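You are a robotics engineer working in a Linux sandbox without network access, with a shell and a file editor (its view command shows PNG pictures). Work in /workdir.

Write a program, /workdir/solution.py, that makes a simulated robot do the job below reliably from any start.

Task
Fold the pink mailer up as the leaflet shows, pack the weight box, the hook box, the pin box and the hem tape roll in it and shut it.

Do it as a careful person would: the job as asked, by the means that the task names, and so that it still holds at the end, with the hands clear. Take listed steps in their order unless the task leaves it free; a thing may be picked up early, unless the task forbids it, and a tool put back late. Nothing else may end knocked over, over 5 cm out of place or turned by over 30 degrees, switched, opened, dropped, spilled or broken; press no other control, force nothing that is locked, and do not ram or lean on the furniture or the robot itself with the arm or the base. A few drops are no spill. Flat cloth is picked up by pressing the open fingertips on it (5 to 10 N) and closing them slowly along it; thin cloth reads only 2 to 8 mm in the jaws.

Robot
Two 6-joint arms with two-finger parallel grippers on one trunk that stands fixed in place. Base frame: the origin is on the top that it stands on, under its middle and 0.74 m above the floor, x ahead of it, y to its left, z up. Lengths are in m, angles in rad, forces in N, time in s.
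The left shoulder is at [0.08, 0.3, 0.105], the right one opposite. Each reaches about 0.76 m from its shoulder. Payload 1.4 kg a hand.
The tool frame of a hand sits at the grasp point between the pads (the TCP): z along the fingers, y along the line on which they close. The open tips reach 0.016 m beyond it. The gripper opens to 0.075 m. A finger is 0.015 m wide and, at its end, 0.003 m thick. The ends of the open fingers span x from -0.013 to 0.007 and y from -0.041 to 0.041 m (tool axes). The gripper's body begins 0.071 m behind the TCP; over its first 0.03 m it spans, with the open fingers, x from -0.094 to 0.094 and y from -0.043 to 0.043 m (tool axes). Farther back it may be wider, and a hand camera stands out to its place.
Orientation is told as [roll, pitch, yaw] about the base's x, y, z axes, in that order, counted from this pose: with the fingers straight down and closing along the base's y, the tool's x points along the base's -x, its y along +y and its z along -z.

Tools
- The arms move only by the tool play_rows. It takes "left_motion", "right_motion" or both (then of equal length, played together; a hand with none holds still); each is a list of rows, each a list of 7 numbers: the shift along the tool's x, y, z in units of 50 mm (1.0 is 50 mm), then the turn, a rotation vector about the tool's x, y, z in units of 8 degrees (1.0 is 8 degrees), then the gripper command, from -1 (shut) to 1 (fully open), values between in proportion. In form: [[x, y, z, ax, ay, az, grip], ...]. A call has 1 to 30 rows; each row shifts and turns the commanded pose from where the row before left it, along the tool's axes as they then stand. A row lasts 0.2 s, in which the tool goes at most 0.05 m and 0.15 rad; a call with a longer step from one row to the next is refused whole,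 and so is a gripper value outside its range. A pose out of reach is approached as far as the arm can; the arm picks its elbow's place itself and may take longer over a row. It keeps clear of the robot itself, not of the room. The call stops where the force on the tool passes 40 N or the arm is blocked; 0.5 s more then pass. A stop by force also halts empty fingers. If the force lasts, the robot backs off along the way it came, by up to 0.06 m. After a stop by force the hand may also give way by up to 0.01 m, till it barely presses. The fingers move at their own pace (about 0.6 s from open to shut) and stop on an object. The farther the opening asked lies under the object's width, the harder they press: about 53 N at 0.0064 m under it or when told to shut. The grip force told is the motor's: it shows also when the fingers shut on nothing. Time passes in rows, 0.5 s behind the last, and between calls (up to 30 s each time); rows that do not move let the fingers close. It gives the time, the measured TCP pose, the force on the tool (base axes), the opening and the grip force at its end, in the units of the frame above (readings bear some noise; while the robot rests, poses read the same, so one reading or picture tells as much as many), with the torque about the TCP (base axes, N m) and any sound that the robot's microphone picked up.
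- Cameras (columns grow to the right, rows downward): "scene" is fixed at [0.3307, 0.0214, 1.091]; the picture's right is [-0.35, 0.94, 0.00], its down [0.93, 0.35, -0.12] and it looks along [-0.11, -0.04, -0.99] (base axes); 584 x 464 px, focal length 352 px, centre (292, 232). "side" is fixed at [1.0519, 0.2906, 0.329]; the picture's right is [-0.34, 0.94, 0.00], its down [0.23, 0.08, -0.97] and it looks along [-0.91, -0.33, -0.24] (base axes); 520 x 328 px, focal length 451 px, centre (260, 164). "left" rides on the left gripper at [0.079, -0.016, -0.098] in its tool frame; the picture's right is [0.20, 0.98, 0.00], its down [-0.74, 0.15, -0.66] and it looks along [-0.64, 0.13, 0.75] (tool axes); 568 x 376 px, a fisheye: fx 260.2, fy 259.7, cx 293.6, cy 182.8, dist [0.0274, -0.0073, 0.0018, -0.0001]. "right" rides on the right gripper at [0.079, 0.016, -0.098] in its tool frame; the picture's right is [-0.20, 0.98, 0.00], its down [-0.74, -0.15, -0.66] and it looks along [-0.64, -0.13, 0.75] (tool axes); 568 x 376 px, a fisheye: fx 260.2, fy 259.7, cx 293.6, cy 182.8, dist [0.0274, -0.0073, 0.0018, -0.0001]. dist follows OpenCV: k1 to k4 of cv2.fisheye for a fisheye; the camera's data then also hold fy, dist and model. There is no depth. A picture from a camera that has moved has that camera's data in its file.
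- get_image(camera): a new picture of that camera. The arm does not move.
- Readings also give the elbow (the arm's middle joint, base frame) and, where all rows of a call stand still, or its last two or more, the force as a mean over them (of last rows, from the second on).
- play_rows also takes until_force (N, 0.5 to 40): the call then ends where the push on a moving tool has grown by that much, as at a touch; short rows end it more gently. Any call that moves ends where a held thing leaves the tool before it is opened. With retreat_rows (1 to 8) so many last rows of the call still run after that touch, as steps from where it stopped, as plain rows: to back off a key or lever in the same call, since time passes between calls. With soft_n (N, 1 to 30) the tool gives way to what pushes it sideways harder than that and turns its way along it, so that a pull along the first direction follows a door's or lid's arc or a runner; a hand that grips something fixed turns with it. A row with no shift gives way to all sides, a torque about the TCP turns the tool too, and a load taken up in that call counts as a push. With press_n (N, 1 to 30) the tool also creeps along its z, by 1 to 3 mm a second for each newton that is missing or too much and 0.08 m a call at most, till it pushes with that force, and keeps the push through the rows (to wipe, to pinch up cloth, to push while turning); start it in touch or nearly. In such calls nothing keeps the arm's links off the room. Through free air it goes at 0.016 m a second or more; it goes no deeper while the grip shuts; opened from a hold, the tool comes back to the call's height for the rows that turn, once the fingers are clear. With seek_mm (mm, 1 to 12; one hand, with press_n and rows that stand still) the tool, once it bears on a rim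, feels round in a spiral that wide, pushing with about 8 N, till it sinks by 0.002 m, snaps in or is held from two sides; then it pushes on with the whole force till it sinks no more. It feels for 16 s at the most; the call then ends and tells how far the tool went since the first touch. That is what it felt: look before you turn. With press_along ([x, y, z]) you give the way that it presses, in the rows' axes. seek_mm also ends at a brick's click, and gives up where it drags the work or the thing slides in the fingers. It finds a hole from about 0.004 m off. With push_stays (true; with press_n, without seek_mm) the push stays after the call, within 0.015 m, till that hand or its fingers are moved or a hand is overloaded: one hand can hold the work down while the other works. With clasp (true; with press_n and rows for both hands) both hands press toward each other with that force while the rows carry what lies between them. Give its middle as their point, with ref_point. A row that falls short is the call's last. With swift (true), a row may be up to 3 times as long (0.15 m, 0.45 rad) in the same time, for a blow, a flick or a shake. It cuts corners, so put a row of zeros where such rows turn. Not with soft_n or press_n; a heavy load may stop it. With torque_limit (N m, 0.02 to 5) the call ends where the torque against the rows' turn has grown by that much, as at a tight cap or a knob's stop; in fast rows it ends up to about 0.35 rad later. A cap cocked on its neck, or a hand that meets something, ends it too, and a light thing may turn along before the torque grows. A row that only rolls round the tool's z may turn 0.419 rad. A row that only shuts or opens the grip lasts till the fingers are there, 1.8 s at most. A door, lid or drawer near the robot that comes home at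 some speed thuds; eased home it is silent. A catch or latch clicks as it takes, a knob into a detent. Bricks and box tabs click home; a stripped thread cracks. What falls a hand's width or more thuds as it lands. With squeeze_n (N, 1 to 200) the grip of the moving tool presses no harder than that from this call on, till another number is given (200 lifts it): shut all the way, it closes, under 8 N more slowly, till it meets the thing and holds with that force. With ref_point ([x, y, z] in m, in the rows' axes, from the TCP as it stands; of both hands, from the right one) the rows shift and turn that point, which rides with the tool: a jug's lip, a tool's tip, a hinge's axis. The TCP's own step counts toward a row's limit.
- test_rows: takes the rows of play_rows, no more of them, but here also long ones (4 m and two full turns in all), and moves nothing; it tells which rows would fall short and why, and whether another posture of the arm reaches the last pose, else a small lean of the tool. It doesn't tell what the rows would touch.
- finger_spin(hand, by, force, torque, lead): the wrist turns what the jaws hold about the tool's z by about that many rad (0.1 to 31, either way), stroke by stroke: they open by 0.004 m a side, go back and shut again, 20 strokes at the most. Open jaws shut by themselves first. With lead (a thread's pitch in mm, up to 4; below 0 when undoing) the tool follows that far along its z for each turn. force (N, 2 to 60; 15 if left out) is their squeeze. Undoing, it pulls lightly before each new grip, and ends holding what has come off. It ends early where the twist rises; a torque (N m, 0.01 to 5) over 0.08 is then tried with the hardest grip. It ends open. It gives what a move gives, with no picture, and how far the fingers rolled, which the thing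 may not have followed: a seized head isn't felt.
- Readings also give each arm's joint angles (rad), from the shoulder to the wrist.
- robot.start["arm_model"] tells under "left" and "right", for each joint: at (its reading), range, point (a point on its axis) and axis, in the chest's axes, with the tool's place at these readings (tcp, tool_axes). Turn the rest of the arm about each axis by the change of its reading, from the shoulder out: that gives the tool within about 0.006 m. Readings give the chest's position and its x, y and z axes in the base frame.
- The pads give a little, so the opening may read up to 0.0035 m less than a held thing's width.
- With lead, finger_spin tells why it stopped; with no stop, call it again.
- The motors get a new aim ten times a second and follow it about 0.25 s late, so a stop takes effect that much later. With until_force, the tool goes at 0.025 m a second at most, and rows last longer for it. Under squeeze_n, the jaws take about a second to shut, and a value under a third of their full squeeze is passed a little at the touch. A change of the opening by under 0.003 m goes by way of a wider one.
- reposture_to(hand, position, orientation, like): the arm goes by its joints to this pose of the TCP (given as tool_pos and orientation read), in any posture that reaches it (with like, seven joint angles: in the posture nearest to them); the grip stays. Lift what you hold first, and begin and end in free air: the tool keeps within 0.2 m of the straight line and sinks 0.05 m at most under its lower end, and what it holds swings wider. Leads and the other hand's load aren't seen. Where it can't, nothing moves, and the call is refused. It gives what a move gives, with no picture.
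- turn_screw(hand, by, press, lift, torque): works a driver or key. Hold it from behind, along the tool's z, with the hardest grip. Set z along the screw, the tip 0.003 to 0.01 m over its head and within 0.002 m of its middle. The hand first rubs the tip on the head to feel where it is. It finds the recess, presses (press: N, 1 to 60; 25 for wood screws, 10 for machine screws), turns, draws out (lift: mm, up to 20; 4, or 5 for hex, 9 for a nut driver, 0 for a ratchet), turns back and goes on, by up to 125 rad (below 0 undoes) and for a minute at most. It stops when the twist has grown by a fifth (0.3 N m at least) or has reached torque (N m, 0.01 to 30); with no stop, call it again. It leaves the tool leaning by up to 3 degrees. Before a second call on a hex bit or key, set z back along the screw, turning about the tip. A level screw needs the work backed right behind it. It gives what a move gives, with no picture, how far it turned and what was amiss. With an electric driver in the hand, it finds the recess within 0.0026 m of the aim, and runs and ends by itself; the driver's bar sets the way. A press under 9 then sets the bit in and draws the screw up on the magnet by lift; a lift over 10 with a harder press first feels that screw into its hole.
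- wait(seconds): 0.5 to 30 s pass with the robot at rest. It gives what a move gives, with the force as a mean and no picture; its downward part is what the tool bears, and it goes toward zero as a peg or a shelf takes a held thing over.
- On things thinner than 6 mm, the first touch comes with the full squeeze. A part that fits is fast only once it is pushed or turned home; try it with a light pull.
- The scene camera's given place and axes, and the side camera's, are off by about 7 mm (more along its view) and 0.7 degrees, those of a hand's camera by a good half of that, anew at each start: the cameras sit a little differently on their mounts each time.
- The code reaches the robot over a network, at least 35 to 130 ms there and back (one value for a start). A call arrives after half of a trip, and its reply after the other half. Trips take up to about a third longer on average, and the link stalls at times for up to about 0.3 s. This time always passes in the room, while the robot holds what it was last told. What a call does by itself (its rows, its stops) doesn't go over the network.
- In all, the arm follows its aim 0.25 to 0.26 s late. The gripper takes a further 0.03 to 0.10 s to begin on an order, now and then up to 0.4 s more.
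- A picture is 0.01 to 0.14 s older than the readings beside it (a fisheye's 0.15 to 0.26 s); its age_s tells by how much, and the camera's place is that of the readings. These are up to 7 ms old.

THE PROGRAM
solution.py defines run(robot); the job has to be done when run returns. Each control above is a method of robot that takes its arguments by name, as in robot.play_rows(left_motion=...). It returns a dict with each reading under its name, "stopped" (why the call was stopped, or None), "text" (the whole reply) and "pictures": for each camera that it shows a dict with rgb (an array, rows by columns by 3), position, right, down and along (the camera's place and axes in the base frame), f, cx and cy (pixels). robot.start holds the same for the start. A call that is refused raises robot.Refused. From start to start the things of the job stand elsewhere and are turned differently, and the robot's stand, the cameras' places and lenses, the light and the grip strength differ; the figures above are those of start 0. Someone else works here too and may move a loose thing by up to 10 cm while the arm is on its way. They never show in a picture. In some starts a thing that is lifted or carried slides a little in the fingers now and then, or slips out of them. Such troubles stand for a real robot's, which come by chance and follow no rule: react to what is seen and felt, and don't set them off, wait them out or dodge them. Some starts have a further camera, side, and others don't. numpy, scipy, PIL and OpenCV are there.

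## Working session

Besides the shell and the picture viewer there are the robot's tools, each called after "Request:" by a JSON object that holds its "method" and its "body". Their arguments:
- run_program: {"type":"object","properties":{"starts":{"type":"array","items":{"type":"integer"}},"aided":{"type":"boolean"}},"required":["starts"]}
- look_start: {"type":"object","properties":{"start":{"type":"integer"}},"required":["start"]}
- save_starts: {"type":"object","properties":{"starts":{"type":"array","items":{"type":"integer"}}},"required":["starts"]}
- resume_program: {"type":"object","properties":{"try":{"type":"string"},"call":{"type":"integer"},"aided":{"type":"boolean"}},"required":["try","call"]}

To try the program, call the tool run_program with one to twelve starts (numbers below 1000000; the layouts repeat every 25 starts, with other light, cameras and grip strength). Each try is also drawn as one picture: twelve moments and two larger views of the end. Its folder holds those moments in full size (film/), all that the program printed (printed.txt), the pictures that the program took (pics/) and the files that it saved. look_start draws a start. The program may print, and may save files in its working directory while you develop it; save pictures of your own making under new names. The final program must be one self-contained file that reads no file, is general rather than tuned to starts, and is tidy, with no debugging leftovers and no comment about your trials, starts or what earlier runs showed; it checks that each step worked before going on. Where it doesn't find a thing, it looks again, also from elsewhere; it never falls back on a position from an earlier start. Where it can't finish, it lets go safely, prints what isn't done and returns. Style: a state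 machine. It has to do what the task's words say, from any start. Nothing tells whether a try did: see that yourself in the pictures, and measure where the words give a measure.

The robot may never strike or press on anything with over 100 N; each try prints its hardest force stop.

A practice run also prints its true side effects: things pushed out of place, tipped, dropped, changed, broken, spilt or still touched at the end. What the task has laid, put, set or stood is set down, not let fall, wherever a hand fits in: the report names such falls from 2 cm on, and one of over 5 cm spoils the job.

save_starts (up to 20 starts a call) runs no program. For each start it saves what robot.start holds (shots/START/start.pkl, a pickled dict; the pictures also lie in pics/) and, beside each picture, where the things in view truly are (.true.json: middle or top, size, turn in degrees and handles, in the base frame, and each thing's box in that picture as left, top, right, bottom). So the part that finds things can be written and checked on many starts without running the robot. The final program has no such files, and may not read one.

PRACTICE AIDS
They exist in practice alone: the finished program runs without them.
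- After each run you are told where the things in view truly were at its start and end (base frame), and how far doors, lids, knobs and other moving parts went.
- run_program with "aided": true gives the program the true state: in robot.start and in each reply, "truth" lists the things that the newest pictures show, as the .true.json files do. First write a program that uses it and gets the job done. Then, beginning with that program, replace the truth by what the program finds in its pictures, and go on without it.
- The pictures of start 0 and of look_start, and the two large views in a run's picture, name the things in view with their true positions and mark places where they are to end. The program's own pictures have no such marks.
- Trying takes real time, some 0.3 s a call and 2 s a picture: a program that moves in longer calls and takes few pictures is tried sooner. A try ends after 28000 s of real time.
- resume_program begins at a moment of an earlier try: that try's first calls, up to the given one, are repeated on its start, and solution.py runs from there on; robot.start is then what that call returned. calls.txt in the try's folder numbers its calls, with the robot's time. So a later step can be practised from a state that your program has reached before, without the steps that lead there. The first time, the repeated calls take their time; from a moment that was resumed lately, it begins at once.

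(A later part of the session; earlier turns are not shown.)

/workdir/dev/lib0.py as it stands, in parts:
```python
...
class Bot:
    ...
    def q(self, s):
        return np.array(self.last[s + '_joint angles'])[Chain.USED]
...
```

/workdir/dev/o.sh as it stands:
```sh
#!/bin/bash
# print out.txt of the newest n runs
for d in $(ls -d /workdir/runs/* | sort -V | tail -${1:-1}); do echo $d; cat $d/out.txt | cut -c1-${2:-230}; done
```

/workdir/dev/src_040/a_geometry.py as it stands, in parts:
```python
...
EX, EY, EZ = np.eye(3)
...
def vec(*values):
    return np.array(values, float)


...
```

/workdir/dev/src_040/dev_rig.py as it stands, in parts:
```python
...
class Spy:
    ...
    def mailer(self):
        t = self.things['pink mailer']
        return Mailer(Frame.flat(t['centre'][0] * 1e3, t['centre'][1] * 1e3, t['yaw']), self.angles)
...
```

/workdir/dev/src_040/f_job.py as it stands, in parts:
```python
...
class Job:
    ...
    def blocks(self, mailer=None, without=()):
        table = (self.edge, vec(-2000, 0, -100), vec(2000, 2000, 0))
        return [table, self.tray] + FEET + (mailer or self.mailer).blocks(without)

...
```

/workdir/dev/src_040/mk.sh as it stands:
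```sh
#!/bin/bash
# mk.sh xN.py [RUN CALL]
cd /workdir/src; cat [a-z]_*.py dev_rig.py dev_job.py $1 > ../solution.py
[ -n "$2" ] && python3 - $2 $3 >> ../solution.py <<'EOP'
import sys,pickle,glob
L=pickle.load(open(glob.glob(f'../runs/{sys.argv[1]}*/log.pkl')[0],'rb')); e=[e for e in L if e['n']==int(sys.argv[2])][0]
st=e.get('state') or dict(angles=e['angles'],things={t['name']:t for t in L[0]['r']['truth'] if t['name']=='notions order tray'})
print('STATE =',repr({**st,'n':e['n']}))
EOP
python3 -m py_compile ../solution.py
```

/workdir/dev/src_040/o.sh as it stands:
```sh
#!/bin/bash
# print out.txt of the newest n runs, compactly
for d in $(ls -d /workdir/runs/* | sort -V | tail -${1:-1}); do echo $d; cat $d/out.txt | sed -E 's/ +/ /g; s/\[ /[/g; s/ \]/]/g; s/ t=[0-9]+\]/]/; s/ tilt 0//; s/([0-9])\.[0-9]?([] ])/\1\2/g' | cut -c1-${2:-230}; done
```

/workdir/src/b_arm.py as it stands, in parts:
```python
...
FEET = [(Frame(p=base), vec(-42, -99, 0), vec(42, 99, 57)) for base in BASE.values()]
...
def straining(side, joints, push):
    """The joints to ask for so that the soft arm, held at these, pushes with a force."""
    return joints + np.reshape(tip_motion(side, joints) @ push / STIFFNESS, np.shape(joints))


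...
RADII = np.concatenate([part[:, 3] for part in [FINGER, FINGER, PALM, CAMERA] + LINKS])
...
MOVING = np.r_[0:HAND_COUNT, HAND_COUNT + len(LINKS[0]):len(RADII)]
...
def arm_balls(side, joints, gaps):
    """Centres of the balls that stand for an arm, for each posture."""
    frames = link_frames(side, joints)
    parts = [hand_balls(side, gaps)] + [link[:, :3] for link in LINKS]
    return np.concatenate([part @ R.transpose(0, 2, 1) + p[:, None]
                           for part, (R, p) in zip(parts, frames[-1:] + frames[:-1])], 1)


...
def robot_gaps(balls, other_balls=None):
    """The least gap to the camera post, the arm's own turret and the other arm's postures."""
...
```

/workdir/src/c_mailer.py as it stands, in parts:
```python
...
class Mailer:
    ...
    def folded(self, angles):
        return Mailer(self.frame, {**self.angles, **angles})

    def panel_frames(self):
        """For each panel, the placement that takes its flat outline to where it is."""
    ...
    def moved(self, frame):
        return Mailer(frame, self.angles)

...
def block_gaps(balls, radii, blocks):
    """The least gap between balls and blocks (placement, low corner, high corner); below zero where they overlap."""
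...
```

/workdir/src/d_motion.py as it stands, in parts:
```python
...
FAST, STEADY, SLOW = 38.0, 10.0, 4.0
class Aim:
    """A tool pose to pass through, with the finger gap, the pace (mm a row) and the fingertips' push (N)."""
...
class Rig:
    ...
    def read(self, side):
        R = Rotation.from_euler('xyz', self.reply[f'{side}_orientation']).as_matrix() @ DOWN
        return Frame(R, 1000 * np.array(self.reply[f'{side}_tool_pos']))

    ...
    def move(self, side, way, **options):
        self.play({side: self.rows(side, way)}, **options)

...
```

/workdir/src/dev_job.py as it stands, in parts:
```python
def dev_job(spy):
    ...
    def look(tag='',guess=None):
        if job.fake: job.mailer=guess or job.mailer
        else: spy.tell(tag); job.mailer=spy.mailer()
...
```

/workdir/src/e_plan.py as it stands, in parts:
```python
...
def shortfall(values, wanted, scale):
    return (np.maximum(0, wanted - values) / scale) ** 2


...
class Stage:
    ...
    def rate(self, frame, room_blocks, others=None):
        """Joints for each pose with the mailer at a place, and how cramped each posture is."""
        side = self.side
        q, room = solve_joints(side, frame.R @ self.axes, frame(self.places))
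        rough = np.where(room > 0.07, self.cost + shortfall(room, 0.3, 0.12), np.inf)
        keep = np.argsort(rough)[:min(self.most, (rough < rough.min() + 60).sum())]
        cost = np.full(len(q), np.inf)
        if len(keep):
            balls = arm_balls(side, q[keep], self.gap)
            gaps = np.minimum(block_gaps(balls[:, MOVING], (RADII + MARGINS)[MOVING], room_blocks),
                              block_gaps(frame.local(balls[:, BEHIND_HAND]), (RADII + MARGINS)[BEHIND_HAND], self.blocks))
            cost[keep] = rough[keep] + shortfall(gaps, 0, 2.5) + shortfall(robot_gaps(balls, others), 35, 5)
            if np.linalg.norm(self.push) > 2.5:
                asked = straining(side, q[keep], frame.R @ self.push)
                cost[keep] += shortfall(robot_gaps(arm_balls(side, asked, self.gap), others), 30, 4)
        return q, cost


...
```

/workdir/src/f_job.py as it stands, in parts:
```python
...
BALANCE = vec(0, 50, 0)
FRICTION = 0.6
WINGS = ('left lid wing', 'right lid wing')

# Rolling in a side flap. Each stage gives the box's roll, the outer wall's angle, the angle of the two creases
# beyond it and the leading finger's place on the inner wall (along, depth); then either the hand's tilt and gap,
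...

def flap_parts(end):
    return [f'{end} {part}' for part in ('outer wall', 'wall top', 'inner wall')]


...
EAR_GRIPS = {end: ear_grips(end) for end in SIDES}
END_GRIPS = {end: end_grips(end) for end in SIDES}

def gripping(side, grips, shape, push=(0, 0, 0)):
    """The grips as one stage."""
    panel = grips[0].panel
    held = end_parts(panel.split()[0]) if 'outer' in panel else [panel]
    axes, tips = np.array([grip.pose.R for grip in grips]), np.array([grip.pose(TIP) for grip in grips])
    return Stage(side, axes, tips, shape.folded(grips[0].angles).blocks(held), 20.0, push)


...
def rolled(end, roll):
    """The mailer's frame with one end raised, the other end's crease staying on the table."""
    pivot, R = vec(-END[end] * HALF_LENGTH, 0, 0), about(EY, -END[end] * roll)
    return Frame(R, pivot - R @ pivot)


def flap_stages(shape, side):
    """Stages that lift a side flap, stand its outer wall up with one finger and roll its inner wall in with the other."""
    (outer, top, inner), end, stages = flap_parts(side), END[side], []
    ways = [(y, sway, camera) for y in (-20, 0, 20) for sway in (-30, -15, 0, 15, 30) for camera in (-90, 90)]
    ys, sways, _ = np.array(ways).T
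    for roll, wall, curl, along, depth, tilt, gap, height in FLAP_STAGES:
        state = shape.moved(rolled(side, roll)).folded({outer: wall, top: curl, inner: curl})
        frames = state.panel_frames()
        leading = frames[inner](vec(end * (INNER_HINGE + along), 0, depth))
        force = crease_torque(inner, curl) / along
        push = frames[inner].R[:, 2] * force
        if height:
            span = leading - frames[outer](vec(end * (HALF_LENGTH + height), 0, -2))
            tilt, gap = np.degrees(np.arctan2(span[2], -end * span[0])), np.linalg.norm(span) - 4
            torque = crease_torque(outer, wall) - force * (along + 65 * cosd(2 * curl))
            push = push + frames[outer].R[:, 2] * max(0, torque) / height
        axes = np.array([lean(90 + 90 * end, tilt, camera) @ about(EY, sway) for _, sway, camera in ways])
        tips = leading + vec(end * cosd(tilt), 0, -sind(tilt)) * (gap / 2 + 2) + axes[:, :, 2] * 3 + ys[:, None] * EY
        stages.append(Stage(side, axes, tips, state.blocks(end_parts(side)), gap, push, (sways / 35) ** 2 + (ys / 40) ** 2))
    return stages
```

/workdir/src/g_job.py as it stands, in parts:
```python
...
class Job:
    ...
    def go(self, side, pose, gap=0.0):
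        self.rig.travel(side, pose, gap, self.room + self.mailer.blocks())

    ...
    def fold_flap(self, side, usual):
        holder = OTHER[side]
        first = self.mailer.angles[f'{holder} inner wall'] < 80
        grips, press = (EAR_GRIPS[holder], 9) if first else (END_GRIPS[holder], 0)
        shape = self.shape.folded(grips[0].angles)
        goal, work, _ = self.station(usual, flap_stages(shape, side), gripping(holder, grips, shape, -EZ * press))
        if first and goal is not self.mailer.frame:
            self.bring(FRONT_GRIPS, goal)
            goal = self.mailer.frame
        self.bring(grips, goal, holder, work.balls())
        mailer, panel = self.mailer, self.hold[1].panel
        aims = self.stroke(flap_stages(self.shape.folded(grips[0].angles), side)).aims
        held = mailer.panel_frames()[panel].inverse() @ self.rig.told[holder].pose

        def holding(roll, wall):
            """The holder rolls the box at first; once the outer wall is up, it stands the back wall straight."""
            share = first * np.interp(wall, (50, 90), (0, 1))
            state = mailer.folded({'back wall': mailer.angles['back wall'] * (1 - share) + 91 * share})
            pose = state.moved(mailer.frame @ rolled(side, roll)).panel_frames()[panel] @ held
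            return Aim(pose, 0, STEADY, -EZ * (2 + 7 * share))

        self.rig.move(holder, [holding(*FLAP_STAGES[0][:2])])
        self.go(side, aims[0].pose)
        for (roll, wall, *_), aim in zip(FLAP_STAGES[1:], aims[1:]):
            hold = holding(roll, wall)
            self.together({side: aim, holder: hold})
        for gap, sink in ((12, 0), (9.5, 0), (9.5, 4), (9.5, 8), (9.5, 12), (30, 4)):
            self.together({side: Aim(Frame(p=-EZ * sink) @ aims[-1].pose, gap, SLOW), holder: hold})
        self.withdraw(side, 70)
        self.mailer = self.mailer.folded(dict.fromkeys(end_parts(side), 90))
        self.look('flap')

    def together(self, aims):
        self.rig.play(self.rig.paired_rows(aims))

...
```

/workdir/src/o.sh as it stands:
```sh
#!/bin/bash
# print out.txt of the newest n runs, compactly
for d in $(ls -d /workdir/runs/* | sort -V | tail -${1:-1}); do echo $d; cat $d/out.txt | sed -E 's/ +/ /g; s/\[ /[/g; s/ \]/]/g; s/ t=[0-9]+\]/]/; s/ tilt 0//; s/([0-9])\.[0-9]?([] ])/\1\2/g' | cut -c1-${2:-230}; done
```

Request:
{"method": "run_program", "body": {"starts": [0,4,11], "aided": true}}

```text
start 0: the program ran to its end; ended at 356 s after 132 calls; force stops 0; side effects: hem mailer left back ear is still touched; picture: runs/044_start0/film.png
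truly, at the start (base frame, m): pink mailer middle [0.092, -0.106, 0.002], turned 45.0 degrees; weight box middle [0.339, 0.238, 0.014], turned -42.0 degrees; pink mailer inside top [0.089, -0.103, 0.003], turned 45.0 degrees; hook box middle [0.41, 0.164, 0.015], turned -49.0 degrees; pin box middle [0.395, 0.292, 0.014], turned -44.0 degrees; hem tape roll middle [0.466, 0.219, 0.015], turned -46.0 degrees; notions order tray middle [0.402, 0.228, 0.005], turned -46.0 degrees; bobbin cover middle [0.481, 0.403, 0.018], turned 45.0 degrees; thread guide post middle [0.431, 0.445, 0.027], turned 45.0 degrees; bobbin case middle [0.544, 0.332, 0.007], turned 45.0 degrees; pin rack middle [0.484, 0.442, 0.009], turned 45.0 degrees; spool felt middle [0.528, 0.45, 0.015], turned 45.0 degrees; spool pin middle [0.481, 0.495, 0.051], turned 45.0 degrees; wound bobbin middle [0.594, 0.382, 0.006], turned 45.0 degrees; hem guide middle [0.629, 0.31, 0.008], turned 45.0 degrees; pink mailer right front ear middle [0.247, -0.086, 0.002], turned to -0.0 degrees (shut 90.0, open 0.0)
truly, at the end (base frame, m): pink mailer middle [0.245, 0.008, 0.002], turned -56.0 degrees; weight box middle [0.339, 0.238, 0.014], turned -42.0 degrees; pink mailer inside top [0.249, 0.01, 0.004], turned -56.0 degrees; hook box middle [0.41, 0.164, 0.015], turned -49.0 degrees; pin box middle [0.395, 0.292, 0.014], turned -44.0 degrees; hem tape roll middle [0.466, 0.219, 0.015], turned -46.0 degrees; pink mailer left back ear middle [0.216, 0.118, 0.032], turned to 64.3 degrees (shut 90.0, open 0.0); pink mailer left outer wall middle [0.172, 0.116, 0.002], turned to 0.6 degrees (shut 90.0, open 0.0); pink mailer left front ear middle [0.156, 0.067, 0.036], turned to 82.1 degrees (shut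 90.0, open 0.0); pink mailer left wall top middle [0.152, 0.146, 0.002], turned to 0.0 degrees (shut 90.0, open 0.0); pink mailer right front ear middle [0.267, -0.096, 0.038], turned to 82.6 degrees (shut 90.0, open 0.0); pink mailer left inner wall middle [0.132, 0.175, 0.002], turned to 0.0 degrees (shut 90.0, open 0.0); pink mailer left lid wing middle [0.252, 0.148, 0.126], turned to -0.0 degrees (shut 90.0, open 0.0); pink mailer right back ear middle [0.329, -0.054, 0.033], turned to 84.2 degrees (shut 90.0, open 0.0); pink mailer front wall middle [0.188, -0.031, 0.034], turned to 81.8 degrees (shut 90.0, open 0.0); pink mailer back wall middle [0.297, 0.043, 0.035], turned to 91.9 degrees (shut 90.0, open 0.0)
truly, parts that move: pink mailer right front ear turns from 90 (shut) to 0 (open) degrees: -0 at the start, -47.5 to 147.6 on the way, 82.6 at the end; pink mailer right outer wall turns from 90 (shut) to 0 (open) degrees: 0 at the start, 0 to 1.4 on the way, 0.4 at the end; pink mailer front wall turns from 90 (shut) to 0 (open) degrees: 0 at the start, 0 to 151.8 on the way, 81.8 at the end; pink mailer right wall top turns from 90 (shut) to 0 (open) degrees: 0 at the start, 0 to 0.1 on the way, 0 at the end; pink mailer back wall turns from 90 (shut) to 0 (open) degrees: -0 at the start, -0.6 to 136.3 on the way, 91.9 at the end; pink mailer right back ear turns from 90 (shut) to 0 (open) degrees: 0 at the start, -3.5 to 151.2 on the way, 84.2 at the end; pink mailer right inner wall turns from 90 (shut) to 0 (open) degrees: 0 at the start, 0 to 0 on the way, 0 at the end; pink mailer left outer wall turns from 90 (shut) to 0 (open) degrees: 0 at the start, 0 to 0.6 on the way, 0.6 at the end

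start 4: the program ran to its end; ended at 331 s after 126 calls; force stops 0; side effects: hem mailer left back ear is still touched; picture: runs/044_start4/film.png
truly, at the start (base frame, m): pink mailer middle [0.233, 0.035, 0.002], turned 45.0 degrees; weight box middle [0.544, 0.328, 0.014], turned -137.0 degrees; pink mailer inside top [0.231, 0.038, 0.003], turned 45.0 degrees; hook box middle [0.465, 0.264, 0.015], turned -144.0 degrees; pin box middle [0.593, 0.267, 0.014], turned -139.0 degrees; hem tape roll middle [0.514, 0.202, 0.015], turned -141.0 degrees; pink mailer right inner wall middle [0.376, 0.178, 0.002], turned to 0.0 degrees (shut 90.0, open 0.0); notions order tray middle [0.529, 0.265, 0.005], turned -141.0 degrees; pink mailer right wall top middle [0.351, 0.153, 0.002], turned to 0.0 degrees (shut 90.0, open 0.0); pink mailer right back ear middle [0.253, 0.19, 0.002], turned to 0.0 degrees (shut 90.0, open 0.0); pink mailer right outer wall middle [0.326, 0.128, 0.002], turned to 0.0 degrees (shut 90.0, open 0.0); pink mailer right lid wing middle [0.176, 0.25, 0.002], turned to 0.0 degrees (shut 90.0, open 0.0); pink mailer right front ear middle [0.388, 0.055, 0.002], turned to -0.0 degrees (shut 90.0, open 0.0); pink mailer left front ear middle [0.213, -0.119, 0.002], turned to -0.0 degrees (shut 90.0, open 0.0); pink mailer front wall middle [0.301, -0.033, 0.002], turned to 0.0 degrees (shut 90.0, open 0.0); pink mailer back wall middle [0.165, 0.104, 0.002], turned to -0.0 degrees (shut 90.0, open 0.0)
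truly, at the end (base frame, m): pink mailer middle [0.253, 0.004, 0.003], turned -52.0 degrees; weight box middle [0.544, 0.328, 0.014], turned -137.0 degrees; pink mailer inside top [0.257, 0.006, 0.004], turned -52.0 degrees; hook box middle [0.465, 0.264, 0.015], turned -144.0 degrees; pin box middle [0.593, 0.267, 0.014], turned -139.0 degrees; hem tape roll middle [0.514, 0.202, 0.015], turned -141.0 degrees; pink mailer left back ear middle [0.218, 0.108, 0.032], turned to 71.7 degrees (shut 90.0, open 0.0); pink mailer left outer wall middle [0.174, 0.108, 0.002], turned to 0.9 degrees (shut 90.0, open 0.0); pink mailer left front ear middle [0.163, 0.06, 0.034], turned to 81.0 degrees (shut 90.0, open 0.0); pink mailer left wall top middle [0.152, 0.136, 0.002], turned to 0.0 degrees (shut 90.0, open 0.0); pink mailer right front ear middle [0.282, -0.094, 0.037], turned to 89.6 degrees (shut 90.0, open 0.0); pink mailer left inner wall middle [0.13, 0.164, 0.002], turned to 0.0 degrees (shut 90.0, open 0.0); pink mailer left lid wing middle [0.25, 0.144, 0.126], turned to 0.1 degrees (shut 90.0, open 0.0); pink mailer front wall middle [0.201, -0.036, 0.035], turned to 87.2 degrees (shut 90.0, open 0.0); pink mailer right back ear middle [0.341, -0.054, 0.035], turned to 81.1 degrees (shut 90.0, open 0.0); pink mailer back wall middle [0.303, 0.042, 0.036], turned to 92.0 degrees (shut 90.0, open 0.0)
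truly, parts that move: pink mailer right inner wall turns from 90 (shut) to 0 (open) degrees: 0 at the start, 0 to 0 on the way, -0 at the end; pink mailer right wall top turns from 90 (shut) to 0 (open) degrees: 0 at the start, 0 to 0 on the way, -0 at the end; pink mailer right back ear turns from 90 (shut) to 0 (open) degrees: 0 at the start, -2.1 to 146.2 on the way, 81.1 at the end; pink mailer right outer wall turns from 90 (shut) to 0 (open) degrees: 0 at the start, 0 to 0.7 on the way, 0.3 at the end; pink mailer right lid wing turns from 90 (shut) to 0 (open) degrees: 0 at the start, 0 to 0.4 on the way, 0.3 at the end; pink mailer right front ear turns from 90 (shut) to 0 (open) degrees: -0 at the start, -74.9 to 160.1 on the way, 89.6 at the end; pink mailer left front ear turns from 90 (shut) to 0 (open) degrees: -0 at the start, -74.9 to 145.7 on the way, 81 at the end; pink mailer front wall turns from 90 (shut) to 0 (open) degrees: 0 at the start, 0 to 160 on the way, 87.2 at the end

start 11: the program ran to its end; ended at 372 s after 137 calls; force stops 0; side effects: hem mailer left back ear is still touched; picture: runs/044_start11/film.png
truly, at the start (base frame, m): pink mailer middle [0.14, 0.09, 0.002], turned 90.0 degrees; weight box middle [0.162, 0.475, 0.014], turned 96.0 degrees; pink mailer inside top [0.136, 0.09, 0.003], turned 90.0 degrees; hook box middle [0.159, 0.577, 0.015], turned 89.0 degrees; pin box middle [0.084, 0.473, 0.014], turned 94.0 degrees; hem tape roll middle [0.08, 0.575, 0.015], turned 92.0 degrees; pink mailer right front ear middle [0.235, 0.214, 0.002], turned to -0.0 degrees (shut 90.0, open 0.0); pink mailer right inner wall middle [0.14, 0.292, 0.002], turned to 0.0 degrees (shut 90.0, open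 0.0); pink mailer right wall top middle [0.14, 0.257, 0.002], turned to 0.0 degrees (shut 90.0, open 0.0); pink mailer front wall middle [0.236, 0.09, 0.002], turned to 0.0 degrees (shut 90.0, open 0.0); pink mailer right outer wall middle [0.14, 0.221, 0.002], turned to 0.0 degrees (shut 90.0, open 0.0); pink mailer left front ear middle [0.235, -0.034, 0.002], turned to -0.0 degrees (shut 90.0, open 0.0); pink mailer left inner wall middle [0.14, -0.112, 0.002], turned to 0.0 degrees (shut 90.0, open 0.0); pink mailer left wall top middle [0.14, -0.077, 0.002], turned to 0.0 degrees (shut 90.0, open 0.0); notions order tray middle [0.121, 0.525, 0.005], turned 92.0 degrees; pink mailer right back ear middle [0.045, 0.214, 0.002], turned to 0.0 degrees (shut 90.0, open 0.0)
truly, at the end (base frame, m): pink mailer middle [0.267, 0.035, 0.002], turned -46.0 degrees; weight box middle [0.162, 0.475, 0.014], turned 96.0 degrees; pink mailer inside top [0.27, 0.038, 0.003], turned -46.0 degrees; hook box middle [0.159, 0.577, 0.015], turned 89.0 degrees; pin box middle [0.084, 0.473, 0.014], turned 94.0 degrees; hem tape roll middle [0.08, 0.575, 0.015], turned 92.0 degrees; pink mailer left back ear middle [0.219, 0.137, 0.032], turned to 66.4 degrees (shut 90.0, open 0.0); pink mailer left outer wall middle [0.176, 0.129, 0.002], turned to 0.0 degrees (shut 90.0, open 0.0); pink mailer left front ear middle [0.173, 0.08, 0.033], turned to 84.5 degrees (shut 90.0, open 0.0); pink mailer left wall top middle [0.151, 0.154, 0.002], turned to 0.1 degrees (shut 90.0, open 0.0); pink mailer left inner wall middle [0.126, 0.18, 0.002], turned to -0.0 degrees (shut 90.0, open 0.0); pink mailer right front ear middle [0.309, -0.059, 0.033], turned to 87.6 degrees (shut 90.0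, open 0.0); pink mailer front wall middle [0.221, -0.01, 0.034], turned to 89.6 degrees (shut 90.0, open 0.0); pink mailer left lid wing middle [0.252, 0.176, 0.125], turned to -0.1 degrees (shut 90.0, open 0.0); pink mailer back wall middle [0.312, 0.079, 0.034], turned to 92.3 degrees (shut 90.0, open 0.0); pink mailer right back ear middle [0.363, -0.014, 0.032], turned to 75.0 degrees (shut 90.0, open 0.0)
truly, parts that move: pink mailer right front ear turns from 90 (shut) to 0 (open) degrees: -0 at the start, -78.1 to 156.8 on the way, 87.6 at the end; pink mailer right inner wall turns from 90 (shut) to 0 (open) degrees: 0 at the start, 0 to 0 on the way, -0 at the end; pink mailer right wall top turns from 90 (shut) to 0 (open) degrees: 0 at the start, 0 to 0 on the way, -0 at the end; pink mailer front wall turns from 90 (shut) to 0 (open) degrees: 0 at the start, 0 to 161 on the way, 89.6 at the end; pink mailer right outer wall turns from 90 (shut) to 0 (open) degrees: 0 at the start, -0.4 to 1.4 on the way, -0.2 at the end; pink mailer left front ear turns from 90 (shut) to 0 (open) degrees: -0 at the start, -73.9 to 151.3 on the way, 84.5 at the end; pink mailer left inner wall turns from 90 (shut) to 0 (open) degrees: 0 at the start, 0 to 0 on the way, -0 at the end; pink mailer left wall top turns from 90 (shut) to 0 (open) degrees: 0 at the start, 0 to 0.2 on the way, 0.1 at the end
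```

```bash
cd /workdir/src; ./o.sh 3 | grep -E "runs|ear|back |pinned|flap|!" | cut -c1-150;  cat ../runs/044_start0/out.txt | grep -A14 pinned | head -18 | cut -c1-170
```

```text
/workdir/runs/044_start0
 [42] back [182, -35, 2] -115 fw=89 bw=73 lid=-22 lfe=-23 rfe=-23
 [50] ear [242, -52, 2] -70 fw=85 lfe=-23 rfe=83
 [54] ear [242, -53, 2] -70 fw=85 bw=60 lid=-22 lfe=-23 rfe=83 rbe=84
 [65] ear [248, -77, 2] -91 fw=86 lfe=82 rfe=83 rbe=84
 [71] ear [248, -97, 2] -75 fw=87 bw=58 lfe=82 lbe=74 rfe=82 rbe=84
 [102] flap [236, -80, 5] -105 tilt 2 bw=92 lfe=82 lbe=68 rfe=82 rbe=84
 [132] flap [245, 8, 2] -56 fw=82 bw=92 lfe=82 lbe=64 rfe=83 rbe=84
/workdir/runs/044_start4
 [44] back [174, -35, 2] -114 fw=85 bw=73 lid=-20 lfe=-41 rfe=-52
 [52] ear [249, -44, 2] -68 fw=83 bw=67 lfe=-41 rfe=90
 [56] ear [248, -46, 2] -68 fw=83 bw=58 lid=-20 lfe=-41 rfe=90 rbe=81
 [67] ear [242, -82, 2] -91 fw=86 lfe=81 rfe=90 rbe=81
 [71] ear [242, -82, 2] -91 fw=86 bw=59 lid=-20 lfe=81 lbe=79 rfe=90 rbe=81
 [96] flap [248, -81, 3] -91 tilt 1 fw=85 bw=92 lfe=81 lbe=79 rfe=89 rbe=81
 [126] flap [253, 4, 3] -52 tilt 1 fw=87 bw=92 lfe=81 lbe=72 rfe=90 rbe=81
/workdir/runs/044_start11
 [44] back [178, -33, 2] -116 fw=85 bw=76 lid=-24 lfe=-41 rfe=-52
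 [53] ear [223, 6, 2] -85 fw=85 bw=73 lfe=-41 rfe=88
 [59] ear [212, -74, 2] -75 fw=84 bw=61 lfe=-41 rfe=88 rbe=78
 [71] ear [223, -77, 2] -106 fw=86 lfe=85 rfe=88 rbe=78
 [81] ear [230, -92, 2] -90 fw=85 bw=62 lfe=85 lbe=78 rfe=88 rbe=78
 [107] flap [241, -80, 4] -109 tilt 1 bw=92 lfe=85 lbe=77 rfe=88 rbe=75
 [137] flap [267, 35, 2] -46 fw=90 bw=92 lfe=84 lbe=66 rfe=88 rbe=75
```

```bash
cd /workdir/src; ./o.sh 3 | sed -n '/start4/,/start11/p' | sed -n '/^ \[71\]/,/^ \[96\]/p' | cut -c1-170; ls ../runs/044_start4/film
```

```text
 [71] ear [242, -82, 2] -91 fw=86 bw=59 lid=-20 lfe=81 lbe=79 rfe=90 rbe=81
 station 49 31 [242 -82] 269 work 31 hold 0
 legs 0 [('right', '35>90 c-90', [95.0, 24.0, 26], 1)]
 [72] let go [242, -82, 2] -91 fw=86 bw=59 lid=-20 lfe=81 lbe=79 rfe=90
 gap 2.2
 [76] gripped [242, -81, 2] -91 fw=86 bw=59 lid=-20 lbe=79 rfe=90 rbe=82
 stroke left 31 0 0 0 0 0 0 0 2 0 0 0 0 55>-91 c179 | 57>-91 c179 | 34>-63 c-173 | 20>-41 c-177 | 15>-5 c179 | 15>-7 c179
 [79] err [-0 -0 0] load [0 1 -0] ff [0 0 0] gap 0/0 [263, -74, 6] -103 tilt 3 bw=61 rfe=89 rbe=67
 [80] err [-0 0 1] load [2 0 -1] ff [0 0 0] gap 0/0 [263, -74, 6] -103 tilt 3 bw=61 rfe=89 rbe=67
 [81] err [-0 -2 -0] load [1 -0 -1] ff [0 0 0] gap 0/0 [260, -76, 4] -100 tilt 2 bw=61 rfe=89 rbe=71
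 [82] err [1 1 3] load [1 0 -1] ff [0 -0 0] gap 0/0 [251, -81, 2] -92 tilt 1 bw=61 lfe=81 rfe=89 rbe=81
 [83] err [2 -0 1] load [0 0 -0] ff [1 -0 -0] gap 20/19 [251, -81, 2] -92 tilt 1 bw=61 lfe=81 lbe=79 rfe=89 rbe=80
 [84] err [0 -2 -0] load [2 0 -1] ff [1 0 -1] gap 58/58 [250, -80, 2] -92 lfe=81 lbe=79 rfe=89 rbe=80
 [85] err [-0 -1 -0] load [3 0 -2] ff [1 0 -1] gap 61/61 [250, -80, 3] -92 tilt 1 bw=75 lfe=81 lbe=79 rfe=89 rbe=80
 [86] err [0 -3 -2] load [0 0 -1] ff [1 -0 -1] gap 59/59 [250, -80, 4] -92 tilt 1 fw=86 lfe=88 lbe=79 rfe=89 rbe=81
 [87] err [5 1 0] load [0 -0 -1] ff [1 -0 -1] gap 45/44 [249, -80, 3] -92 tilt 1 fw=85 lfe=96 lbe=79 rfe=89 rbe=81
 [88] err [13 1 1] load [0 0 -1] ff [2 0 -1] gap 29/29 [249, -80, 3] -92 tilt 1 fw=85 lfe=107 lbe=79 rfe=89 rbe=81
 [89] err [21 2 3] load [0 -0 0] ff [3 0 -0] gap 16/16 [249, -80, 3] -92 tilt 1 fw=85 lfe=119 lbe=79 rfe=89 rbe=81
 [90] err [3 -0 1] load [-0 0 -0] ff [0 0 0] gap 12/12 [248, -81, 3] -91 tilt 1 fw=85 lfe=94 lbe=79 rfe=89 rbe=81
 [91] err [1 -0 0] load [-0 0 0] ff [0 0 0] gap 10/9 [248, -81, 3] -91 tilt 1 fw=85 lfe=94 lbe=79 rfe=89 rbe=81
 [92] err [-0 -1 1] load [0 0 -2] ff [0 0 0] gap 10/9 [248, -81, 3] -91 tilt 1 fw=85 lfe=91 lbe=79 rfe=89 rbe=81
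 [93] err [-0 -2 0] load [0 0 -3] ff [0 0 0] gap 10/9 [248, -81, 3] -91 tilt 1 fw=85 lfe=90 lbe=79 rfe=89 rbe=81
 [94] err [-1 -2 1] load [0 0 -3] ff [0 0 0] gap 10/9 [248, -81, 3] -91 tilt 1 fw=85 lfe=90 lbe=79 rfe=89 rbe=81
 [95] err [-0 -0 1] load [-0 -0 1] ff [0 0 0] gap 30/29 [248, -81, 3] -91 tilt 1 fw=85 lfe=81 lbe=79 rfe=89 rbe=81
 [96] flap [248, -81, 3] -91 tilt 1 fw=85 bw=92 lfe=81 lbe=79 rfe=89 rbe=81
00_0s.png
01_18s.png
02_40s.png
03_70s.png
04_93s.png
05_114s.png
06_133s.png
07_162s.png
08_197s.png
09_245s.png
10_290s.png
11_331s.png
```

```bash
cd /workdir/src; python3 - <<'E'
s=open('f_job.py').read()
a=s.index("# Rolling in a side flap."); b=s.index("def flap_parts")
s=s[:a]+'''# Rolling in a side flap. Each stage gives the box's roll, the back wall's angle, the outer wall's angle, the angle
# of the two creases beyond it and the leading finger's place on the inner wall (along, depth); then either the
# hand's tilt and gap, or how far up the outer wall the trailing finger bears.
FLAP_STAGES = [
    (10, 91, -4, 0, 92, 30, 55, 0, 0),
    (10, 91, -4, 0, 90, -22, 55, 0, 0),
    (10, 91, -4, 0, 50, -21, 55, 0, 0),
    (0, 72, 12, 6, 48, -9, 55, 0, 0),
    (0, 72, 33, 14, 46, -3, 55, 0, 0),
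    (0, 72, 50, 26, 45, -2, 55, 20, 0),
    (0, 72, 52, 40, 45, -2, 55, 58, 0),
    (0, 76, 68, 44, 45, -2, 0, 0, 38),
    (0, 91, 90, 46, 45, -2, 0, 0, 40),
    (0, 91, 90, 60, 42, -2, 0, 0, 40),
    (0, 91, 90, 73, 36, -2, 0, 0, 39),
    (0, 91, 90, 84, 30, -2, 0, 0, 37),
]


'''+s[b:]
s=s.replace("for roll, wall, curl, along, depth, tilt, gap, height in FLAP_STAGES:","for roll, back, wall, curl, along, depth, tilt, gap, height in FLAP_STAGES:")
s=s.replace(".folded({outer: wall, top: curl, inner: curl})",".folded({'back wall': back, outer: wall, top: curl, inner: curl})")
open('f_job.py','w').write(s)
s=open('g_job.py').read()
a=s.index("        def holding(roll, wall):"); b=s.index("        for gap, sink in")
s=s[:a]+'''        def holding(roll, back):
            """The holder rolls the box, leans the back wall to lift its ear over the flap, and stands it straight."""
            pose = mailer.folded({'back wall': back}).moved(mailer.frame @ rolled(side, roll)).panel_frames()[panel] @ held
            return Aim(pose, 0, STEADY, -EZ * (8 if back > 90 else 2))

        self.rig.move(holder, [holding(0, 91)])
        self.look('straight')
        self.rig.move(holder, [holding(*FLAP_STAGES[0][:2])])
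        self.go(side, aims[0].pose)
        for (roll, back, *_), aim in zip(FLAP_STAGES[1:], aims[1:]):
            hold = holding(roll, back)
            self.together({side: aim, holder: hold})
'''+s[b:]
open('g_job.py','w').write(s)
E
cat > x5.py <<'E'
def main(spy):
    job=dev_job(spy); job.look()
    job.fold_flap('left',vec(250,-85,270))
E
./mk.sh x5.py 044_start4 71; OMP_NUM_THREADS=1 python3 fake.py 044_start4:71 2>&1 | cut -c1-220
```

```text
   station 24 29 [242. -82.] 269 work 29 hold 0
   legs 0.0 [('right', '35>90 c-90', [95.0, 24.0, 26.0], 1)]
   gap 0.0
   stroke left 29 0 0 0 0 0 0 0 0 0 0 0 0 55>-91 c179 | 57>-91 c179 | 34>-63 c-173 | 20>-41 c-177 | 15>-5 c179 | 15>-7 c179
   FAKE: robot gap 30, table gap -3
   FAKE: robot gap 18, table gap -8
   FAKE: robot gap 18, table gap -8
   FAKE: robot gap 18, table gap -8
   FAKE: robot gap 18, table gap -8
   FAKE: robot gap 30, table gap -3
   FAKE: robot gap 30, table gap -3
   FAKE: robot gap 30, table gap -3
   FAKE: robot gap 30, table gap -3
   FAKE: robot gap 30, table gap -3
   FAKE: robot gap 30, table gap -3
   FAKE: robot gap 30, table gap -3
   FAKE: robot gap 30, table gap -3
   FAKE: robot gap 30, table gap -3
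   FAKE: robot gap 30, table gap -3
   FAKE: robot gap 30, table gap -3
044_start4:71 robot time 280 cpu 1.3
```

Request:
{"method": "resume_program", "body": {"try": "044_start4", "call": 71, "aided": true}}

```text
start 4: the program crashed; ended at 256 s after 7 calls; force stops 0; side effects: hem mailer right back ear is still touched; picture: runs/045_start4/film.png
truly, at the start (base frame, m): pink mailer middle [0.233, 0.035, 0.002], turned 45.0 degrees; weight box middle [0.544, 0.328, 0.014], turned -137.0 degrees; pink mailer inside top [0.231, 0.038, 0.003], turned 45.0 degrees; hook box middle [0.465, 0.264, 0.015], turned -144.0 degrees; pin box middle [0.593, 0.267, 0.014], turned -139.0 degrees; hem tape roll middle [0.514, 0.202, 0.015], turned -141.0 degrees; pink mailer right inner wall middle [0.376, 0.178, 0.002], turned to 0.0 degrees (shut 90.0, open 0.0); notions order tray middle [0.529, 0.265, 0.005], turned -141.0 degrees; pink mailer right wall top middle [0.351, 0.153, 0.002], turned to 0.0 degrees (shut 90.0, open 0.0); pink mailer right back ear middle [0.253, 0.19, 0.002], turned to 0.0 degrees (shut 90.0, open 0.0); pink mailer right outer wall middle [0.326, 0.128, 0.002], turned to 0.0 degrees (shut 90.0, open 0.0); pink mailer right lid wing middle [0.176, 0.25, 0.002], turned to 0.0 degrees (shut 90.0, open 0.0); pink mailer right front ear middle [0.388, 0.055, 0.002], turned to -0.0 degrees (shut 90.0, open 0.0); pink mailer left front ear middle [0.213, -0.119, 0.002], turned to -0.0 degrees (shut 90.0, open 0.0); pink mailer front wall middle [0.301, -0.033, 0.002], turned to 0.0 degrees (shut 90.0, open 0.0); pink mailer back wall middle [0.165, 0.104, 0.002], turned to -0.0 degrees (shut 90.0, open 0.0)
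truly, at the end (base frame, m): pink mailer middle [0.236, -0.09, 0.014], turned -84.0 degrees; weight box middle [0.544, 0.328, 0.014], turned -137.0 degrees; pink mailer inside top [0.24, -0.089, 0.015], turned -84.0 degrees; hook box middle [0.465, 0.264, 0.015], turned -144.0 degrees; pin box middle [0.593, 0.267, 0.014], turned -139.0 degrees; hem tape roll middle [0.514, 0.202, 0.015], turned -141.0 degrees; pink mailer right back ear middle [0.28, -0.185, 0.032], turned to 87.4 degrees (shut 90.0, open 0.0); pink mailer right front ear middle [0.208, -0.191, 0.035], turned to 89.4 degrees (shut 90.0, open 0.0); pink mailer right outer wall middle [0.249, -0.219, 0.001], turned to 6.8 degrees (shut 90.0, open 0.0); pink mailer right wall top middle [0.252, -0.255, 0.001], turned to -0.0 degrees (shut 90.0, open 0.0); pink mailer right lid wing middle [0.33, -0.207, 0.124], turned to 0.3 degrees (shut 90.0, open 0.0); pink mailer back wall middle [0.299, -0.087, 0.046], turned to 92.1 degrees (shut 90.0, open 0.0); pink mailer right inner wall middle [0.256, -0.29, 0.001], turned to -0.0 degrees (shut 90.0, open 0.0); pink mailer front wall middle [0.17, -0.1, 0.046], turned to 85.6 degrees (shut 90.0, open 0.0); pink mailer lid middle [0.319, -0.097, 0.137], turned to -20.1 degrees (shut 90.0, open 0.0); pink mailer left back ear middle [0.261, 0.009, 0.056], turned to 79.0 degrees (shut 90.0, open 0.0)
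truly, parts that move: pink mailer right inner wall turns from 90 (shut) to 0 (open) degrees: 0 at the start, 0 to 0 on the way, -0 at the end; pink mailer right wall top turns from 90 (shut) to 0 (open) degrees: 0 at the start, 0 to 0 on the way, -0 at the end; pink mailer right back ear turns from 90 (shut) to 0 (open) degrees: 0 at the start, -2.1 to 146.2 on the way, 87.4 at the end; pink mailer right outer wall turns from 90 (shut) to 0 (open) degrees: 0 at the start, 0 to 6.8 on the way, 6.8 at the end; pink mailer right lid wing turns from 90 (shut) to 0 (open) degrees: 0 at the start, 0 to 0.4 on the way, 0.3 at the end; pink mailer right front ear turns from 90 (shut) to 0 (open) degrees: -0 at the start, -74.9 to 160.1 on the way, 89.4 at the end; pink mailer left front ear turns from 90 (shut) to 0 (open) degrees: -0 at the start, -74.9 to 145.7 on the way, 81.2 at the end; pink mailer front wall turns from 90 (shut) to 0 (open) degrees: 0 at the start, 0 to 160 on the way, 85.6 at the end
Traceback (most recent call last):
  File "solution.py", line 1178, in run
    main(spy)
    ~~~~^^^^^
  File "solution.py", line 1201, in main
    job.fold_flap('left',vec(250,-85,270))
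    ~~~~~~~~~~~~~^^^^^^^^^^^^^^^^^^^^^^^^^
  File "solution.py", line 1103, in fold_flap
    self.rig.move(holder, [holding(*FLAP_STAGES[0][:2])])
    ~~~~~~~~~~~~~^^^^^^^^^^^^^^^^^^^^^^^^^^^^^^^^^^^^^^^^
  File "solution.py", line 490, in move
    self.play({side: self.rows(side, way)}, **options)
    ~~~~~~~~~^^^^^^^^^^^^^^^^^^^^^^^^^^^^^^^^^^^^^^^^^
  File "solution.py", line 487, in play
    raise Trouble(f'the arm was held up: {why}')
<run_path>.Trouble: the arm was held up: right hand out of reach, approached as far as the arm can
```

```bash
cd /workdir/src; ./o.sh 1 | cut -c1-170
```

```text
/workdir/runs/045_start4
 [71] [242, -82, 2] -91 fw=86 bw=59 lid=-20 lfe=81 lbe=79 rfe=90 rbe=81
 station 24 29 [242 -82] 269 work 29 hold 0
 legs 0 [('right', '35>90 c-90', [95.0, 24.0, 26], 1)]
 [72] let go [242, -82, 2] -91 fw=86 bw=59 lid=-20 lfe=81 lbe=79 rfe=90
 gap 2.2
 [76] gripped [242, -81, 2] -91 fw=86 bw=59 lid=-20 lbe=79 rfe=90 rbe=81
 stroke left 29 0 0 0 0 0 0 0 0 0 0 0 0 55>-91 c179 | 57>-91 c179 | 34>-63 c-173 | 20>-41 c-177 | 15>-5 c179 | 15>-7 c179
 [77] straight [237, -88, 4] -85 tilt 2 fw=86 bw=92 lid=-20 lbe=79 rfe=89 rbe=87
 ! 78 None ["right hand out of reach, approached as far as the arm can: row 2 (row 2: the arm would meet the robot's body; short by 0.004 m and 0.052 rad)"]
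```

```bash
cd /workdir/src; python3 - <<'E'
s=open('e_plan.py').read()
s=s.replace('''                asked = straining(side, q[keep], frame.R @ self.push)
                cost[keep] += shortfall(robot_gaps(arm_balls(side, asked, self.gap), others), 30, 4)
''','''                asked = arm_balls(side, straining(side, q[keep], frame.R @ self.push), self.gap)
                gaps = np.minimum(robot_gaps(asked, others), block_gaps(asked[:, MOVING], RADII[MOVING], FEET))
                cost[keep] += shortfall(gaps, 30, 4)
''')
open('e_plan.py','w').write(s)
s=open('f_job.py').read()
s=s.replace("def gripping(side, grips, shape, push=(0, 0, 0)):","def gripping(side, grips, shape):")
s=s.replace(".blocks(held), 20.0, push)",".blocks(held), 20.0, -EZ * PIN * ('ear' in panel))")
s=s.replace("FRICTION = 0.6\n","FRICTION = 0.6\nPIN = 7.0\n")
open('f_job.py','w').write(s)
s=open('g_job.py').read()
s=s.replace("grips, press = (EAR_GRIPS[holder], 9) if first else (END_GRIPS[holder], 0)","grips = EAR_GRIPS[holder] if first else END_GRIPS[holder]")
s=s.replace("gripping(holder, grips, shape, -EZ * press))","gripping(holder, grips, shape))").replace("(8 if back > 90 else 2)","(PIN if back > 90 else 2)")
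open('g_job.py','w').write(s)
E
./mk.sh x5.py 044_start4 71; OMP_NUM_THREADS=1 python3 fake.py 044_start4:71 2>&1 | cut -c1-220 | uniq
```

```text
   station 42 30 [250. -65.] 255 work 20 hold 0
   way 1
   legs 0.0 [('right', '16>165 c1', [50.0, -67.0, 36.0], 2)]
   legs 0.0 [('right', '35>90 c-90', [95.0, 24.0, 26.0], 1)]
   gap 0.0
   stroke left 20 1 0 0 0 0 0 0 0 0 0 0 0 55>-105 c165 | 57>-105 c165 | 34>-77 c172 | 20>-55 c168 | 15>-19 c165 | 15>-21 c165
044_start4:71 robot time 283 cpu 1.1
```

Request:
{"method": "resume_program", "body": {"try": "044_start4", "call": 71, "aided": true}}

```text
start 4: the program ran to its end; ended at 284 s after 27 calls; force stops 0; side effects: hem mailer right back ear is still touched; picture: runs/046_start4/film.png
truly, at the start (base frame, m): pink mailer middle [0.233, 0.035, 0.002], turned 45.0 degrees; weight box middle [0.544, 0.328, 0.014], turned -137.0 degrees; pink mailer inside top [0.231, 0.038, 0.003], turned 45.0 degrees; hook box middle [0.465, 0.264, 0.015], turned -144.0 degrees; pin box middle [0.593, 0.267, 0.014], turned -139.0 degrees; hem tape roll middle [0.514, 0.202, 0.015], turned -141.0 degrees; pink mailer right inner wall middle [0.376, 0.178, 0.002], turned to 0.0 degrees (shut 90.0, open 0.0); notions order tray middle [0.529, 0.265, 0.005], turned -141.0 degrees; pink mailer right wall top middle [0.351, 0.153, 0.002], turned to 0.0 degrees (shut 90.0, open 0.0); pink mailer right back ear middle [0.253, 0.19, 0.002], turned to 0.0 degrees (shut 90.0, open 0.0); pink mailer right outer wall middle [0.326, 0.128, 0.002], turned to 0.0 degrees (shut 90.0, open 0.0); pink mailer right lid wing middle [0.176, 0.25, 0.002], turned to 0.0 degrees (shut 90.0, open 0.0); pink mailer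 right front ear middle [0.388, 0.055, 0.002], turned to -0.0 degrees (shut 90.0, open 0.0); pink mailer left front ear middle [0.213, -0.119, 0.002], turned to -0.0 degrees (shut 90.0, open 0.0); pink mailer front wall middle [0.301, -0.033, 0.002], turned to 0.0 degrees (shut 90.0, open 0.0); pink mailer back wall middle [0.165, 0.104, 0.002], turned to -0.0 degrees (shut 90.0, open 0.0)
truly, at the end (base frame, m): pink mailer middle [0.229, -0.086, 0.002], turned -93.0 degrees; weight box middle [0.544, 0.328, 0.014], turned -137.0 degrees; pink mailer inside top [0.233, -0.087, 0.003], turned -93.0 degrees; hook box middle [0.465, 0.264, 0.015], turned -144.0 degrees; pin box middle [0.593, 0.267, 0.014], turned -139.0 degrees; hem tape roll middle [0.514, 0.202, 0.015], turned -141.0 degrees; pink mailer right back ear middle [0.259, -0.18, 0.032], turned to 96.0 degrees (shut 90.0, open 0.0); pink mailer right front ear middle [0.187, -0.18, 0.035], turned to 89.2 degrees (shut 90.0, open 0.0); pink mailer right outer wall middle [0.223, -0.217, 0.002], turned to 0.5 degrees (shut 90.0, open 0.0); pink mailer left wall top middle [0.235, 0.034, 0.063], turned to 93.8 degrees (shut 90.0, open 0.0); pink mailer left inner wall middle [0.233, 0.0, 0.072], turned to 4.8 degrees (shut 90.0, open 0.0); pink mailer left lid wing middle [0.308, 0.019, 0.13], turned to 25.8 degrees (shut 90.0, open 0.0); pink mailer right wall top middle [0.221, -0.253, 0.002], turned to -0.0 degrees (shut 90.0, open 0.0); pink mailer left outer wall middle [0.234, 0.025, 0.032], turned to 67.0 degrees (shut 90.0, open 0.0); pink mailer left front ear middle [0.196, 0.012, 0.035], turned to 86.4 degrees (shut 90.0, open 0.0); pink mailer back wall middle [0.292, -0.09, 0.034], turned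 to 91.6 degrees (shut 90.0, open 0.0)
truly, parts that move: pink mailer right inner wall turns from 90 (shut) to 0 (open) degrees: 0 at the start, 0 to 0 on the way, -0 at the end; pink mailer right wall top turns from 90 (shut) to 0 (open) degrees: 0 at the start, 0 to 0 on the way, -0 at the end; pink mailer right back ear turns from 90 (shut) to 0 (open) degrees: 0 at the start, 0 to 96.1 on the way, 96 at the end; pink mailer right outer wall turns from 90 (shut) to 0 (open) degrees: 0 at the start, 0 to 10.2 on the way, 0.5 at the end; pink mailer right lid wing turns from 90 (shut) to 0 (open) degrees: 0 at the start, 0 to 0.3 on the way, 0.3 at the end; pink mailer right front ear turns from 90 (shut) to 0 (open) degrees: -0 at the start, -0 to 89.5 on the way, 89.2 at the end; pink mailer left front ear turns from 90 (shut) to 0 (open) degrees: -0 at the start, -0 to 94.5 on the way, 86.4 at the end; pink mailer front wall turns from 90 (shut) to 0 (open) degrees: 0 at the start, 0 to 86 on the way, 86 at the end
```

```bash
cd /workdir/src; ./o.sh 1 | cut -c1-170
```

```text
/workdir/runs/046_start4
 [71] [242, -82, 2] -91 fw=86 bw=59 lid=-20 lfe=81 lbe=79 rfe=90 rbe=81
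 station 42 30 [250 -65] 255 work 20 hold 0
 way 1
 legs 0 [('right', '16>165 c1', [50.0, -67.0, 36], 2)]
 [73] carried [248, -64, 2] -105 fw=86 bw=60 lfe=81 lbe=79 rfe=90 rbe=81
 legs 0 [('right', '35>90 c-90', [95.0, 24.0, 26], 1)]
 [74] let go [248, -64, 2] -105 fw=86 bw=60 lfe=81 lbe=79 rfe=90 rbe=81
 gap 2.2
 [77] gripped [248, -63, 2] -105 fw=86 bw=60 lid=-20 lbe=79 rfe=89 rbe=82
 stroke left 20 1 0 0 0 0 0 0 0 0 0 0 0 55>-105 c165 | 57>-105 c165 | 34>-77 c172 | 20>-55 c168 | 15>-19 c165 | 15>-21 c165
 [78] straight [251, -62, 4] -106 tilt 1 fw=86 bw=92 lid=-20 lbe=79 rfe=89 rbe=80
 [81] err [0 -0 1] load [-0 0 -0] ff [0 0 0] gap 0/0 [250, -64, 19] -105 tilt 10 fw=86 bw=91 rfe=89 rbe=80 row=10
 [82] err [-0 -1 -0] load [1 1 -0] ff [0 0 0] gap 0/0 [250, -64, 19] -105 tilt 10 bw=91 rfe=89 rbe=80 row=10
 [83] err [-1 -0 -2] load [2 0 -0] ff [0 0 0] gap 0/0 [252, -63, 9] -106 tilt 7 bw=79 low=7 lwt=4 liw=3 rfe=89 rbe=80
 [84] err [-3 -1 -1] load [2 0 0] ff [0 0 0] gap 0/0 [248, -68, 7] -104 tilt 5 bw=78 low=28 lwt=10 liw=9 rfe=89 rbe=83
 [85] err [-1 -0 -1] load [2 0 -0] ff [1 0 -0] gap 20/20 [245, -69, 6] -102 tilt 3 lfe=84 lbe=79 low=59 lwt=8 liw=7 rfe=89 rbe=84
 [86] err [-1 -1 -0] load [3 0 -2] ff [1 0 -1] gap 58/58 [233, -75, 6] -97 tilt 2 lfe=86 lbe=82 low=69 lwt=5 liw=5 rfe=89 rbe=90
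 [87] err [-2 0 0] load [4 0 -2] ff [1 0 -1] gap 61/60 [225, -80, 5] -93 tilt 2 lfe=89 lbe=88 low=84 lwt=4 liw=3 rfe=89 rbe=94 row=2
 [88] err [-8 -12 -0] load [6 2 -7] ff [1 0 -1] gap 59/59 [229, -87, 2] -93 lfe=92 lbe=94 low=90 lwt=58 liw=7 llw=-6 rfe=89 rbe=96
 [89] err [-0 8 17] load [5 1 -12] ff [1 0 -1] gap 45/45 [229, -87, 2] -93 lfe=90 lbe=90 low=90 lwt=68 liw=12 rfe=89 rbe=96
 [90] err [4 12 26] load [4 1 -14] ff [2 0 -1] gap 29/29 [232, -88, 2] -95 lfe=88 lbe=89 low=82 lwt=86 liw=7 llw=40 rfe=89 rbe=94
 [91] err [11 13 27] load [4 1 -12] ff [3 0 -0] gap 16/16 [232, -88, 2] -95 lfe=88 lbe=89 low=76 lwt=93 liw=7 llw=53 rfe=89 rbe=94
 [92] err [7 12 27] load [1 1 -12] ff [0 0 0] gap 12/12 [232, -88, 2] -95 lfe=87 lbe=89 low=72 lwt=96 liw=6 llw=53 rfe=89 rbe=94
 [93] err [3 12 26] load [2 1 -12] ff [0 0 0] gap 10/9 [232, -88, 2] -95 lfe=86 lbe=89 low=67 lwt=98 liw=5 llw=51 rfe=89 rbe=94
 [94] err [3 12 29] load [2 2 -16] ff [0 0 0] gap 10/9 [232, -88, 2] -95 lfe=86 lbe=89 low=67 lwt=99 liw=5 llw=51 rfe=89 rbe=94
 [95] err [3 12 33] load [3 3 -19] ff [0 0 0] gap 10/9 [232, -88, 2] -95 lfe=86 lbe=89 low=66 lwt=101 liw=2 llw=51 rfe=89 rbe=94
 [96] err [3 12 36] load [3 4 -21] ff [0 0 0] gap 10/9 [232, -88, 2] -95 lfe=86 lbe=89 low=66 lwt=102 llw=50 rfe=89 rbe=94
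 [97] err [-2 12 29] load [2 1 -12] ff [0 0 0] gap 30/29 [232, -88, 2] -95 lfe=94 lbe=89 low=70 lwt=102 llw=26 rfe=89 rbe=94
 [98] flap [229, -86, 2] -93 bw=92 lfe=86 low=67 lwt=94 liw=5 llw=26 rfe=89 rbe=96
```

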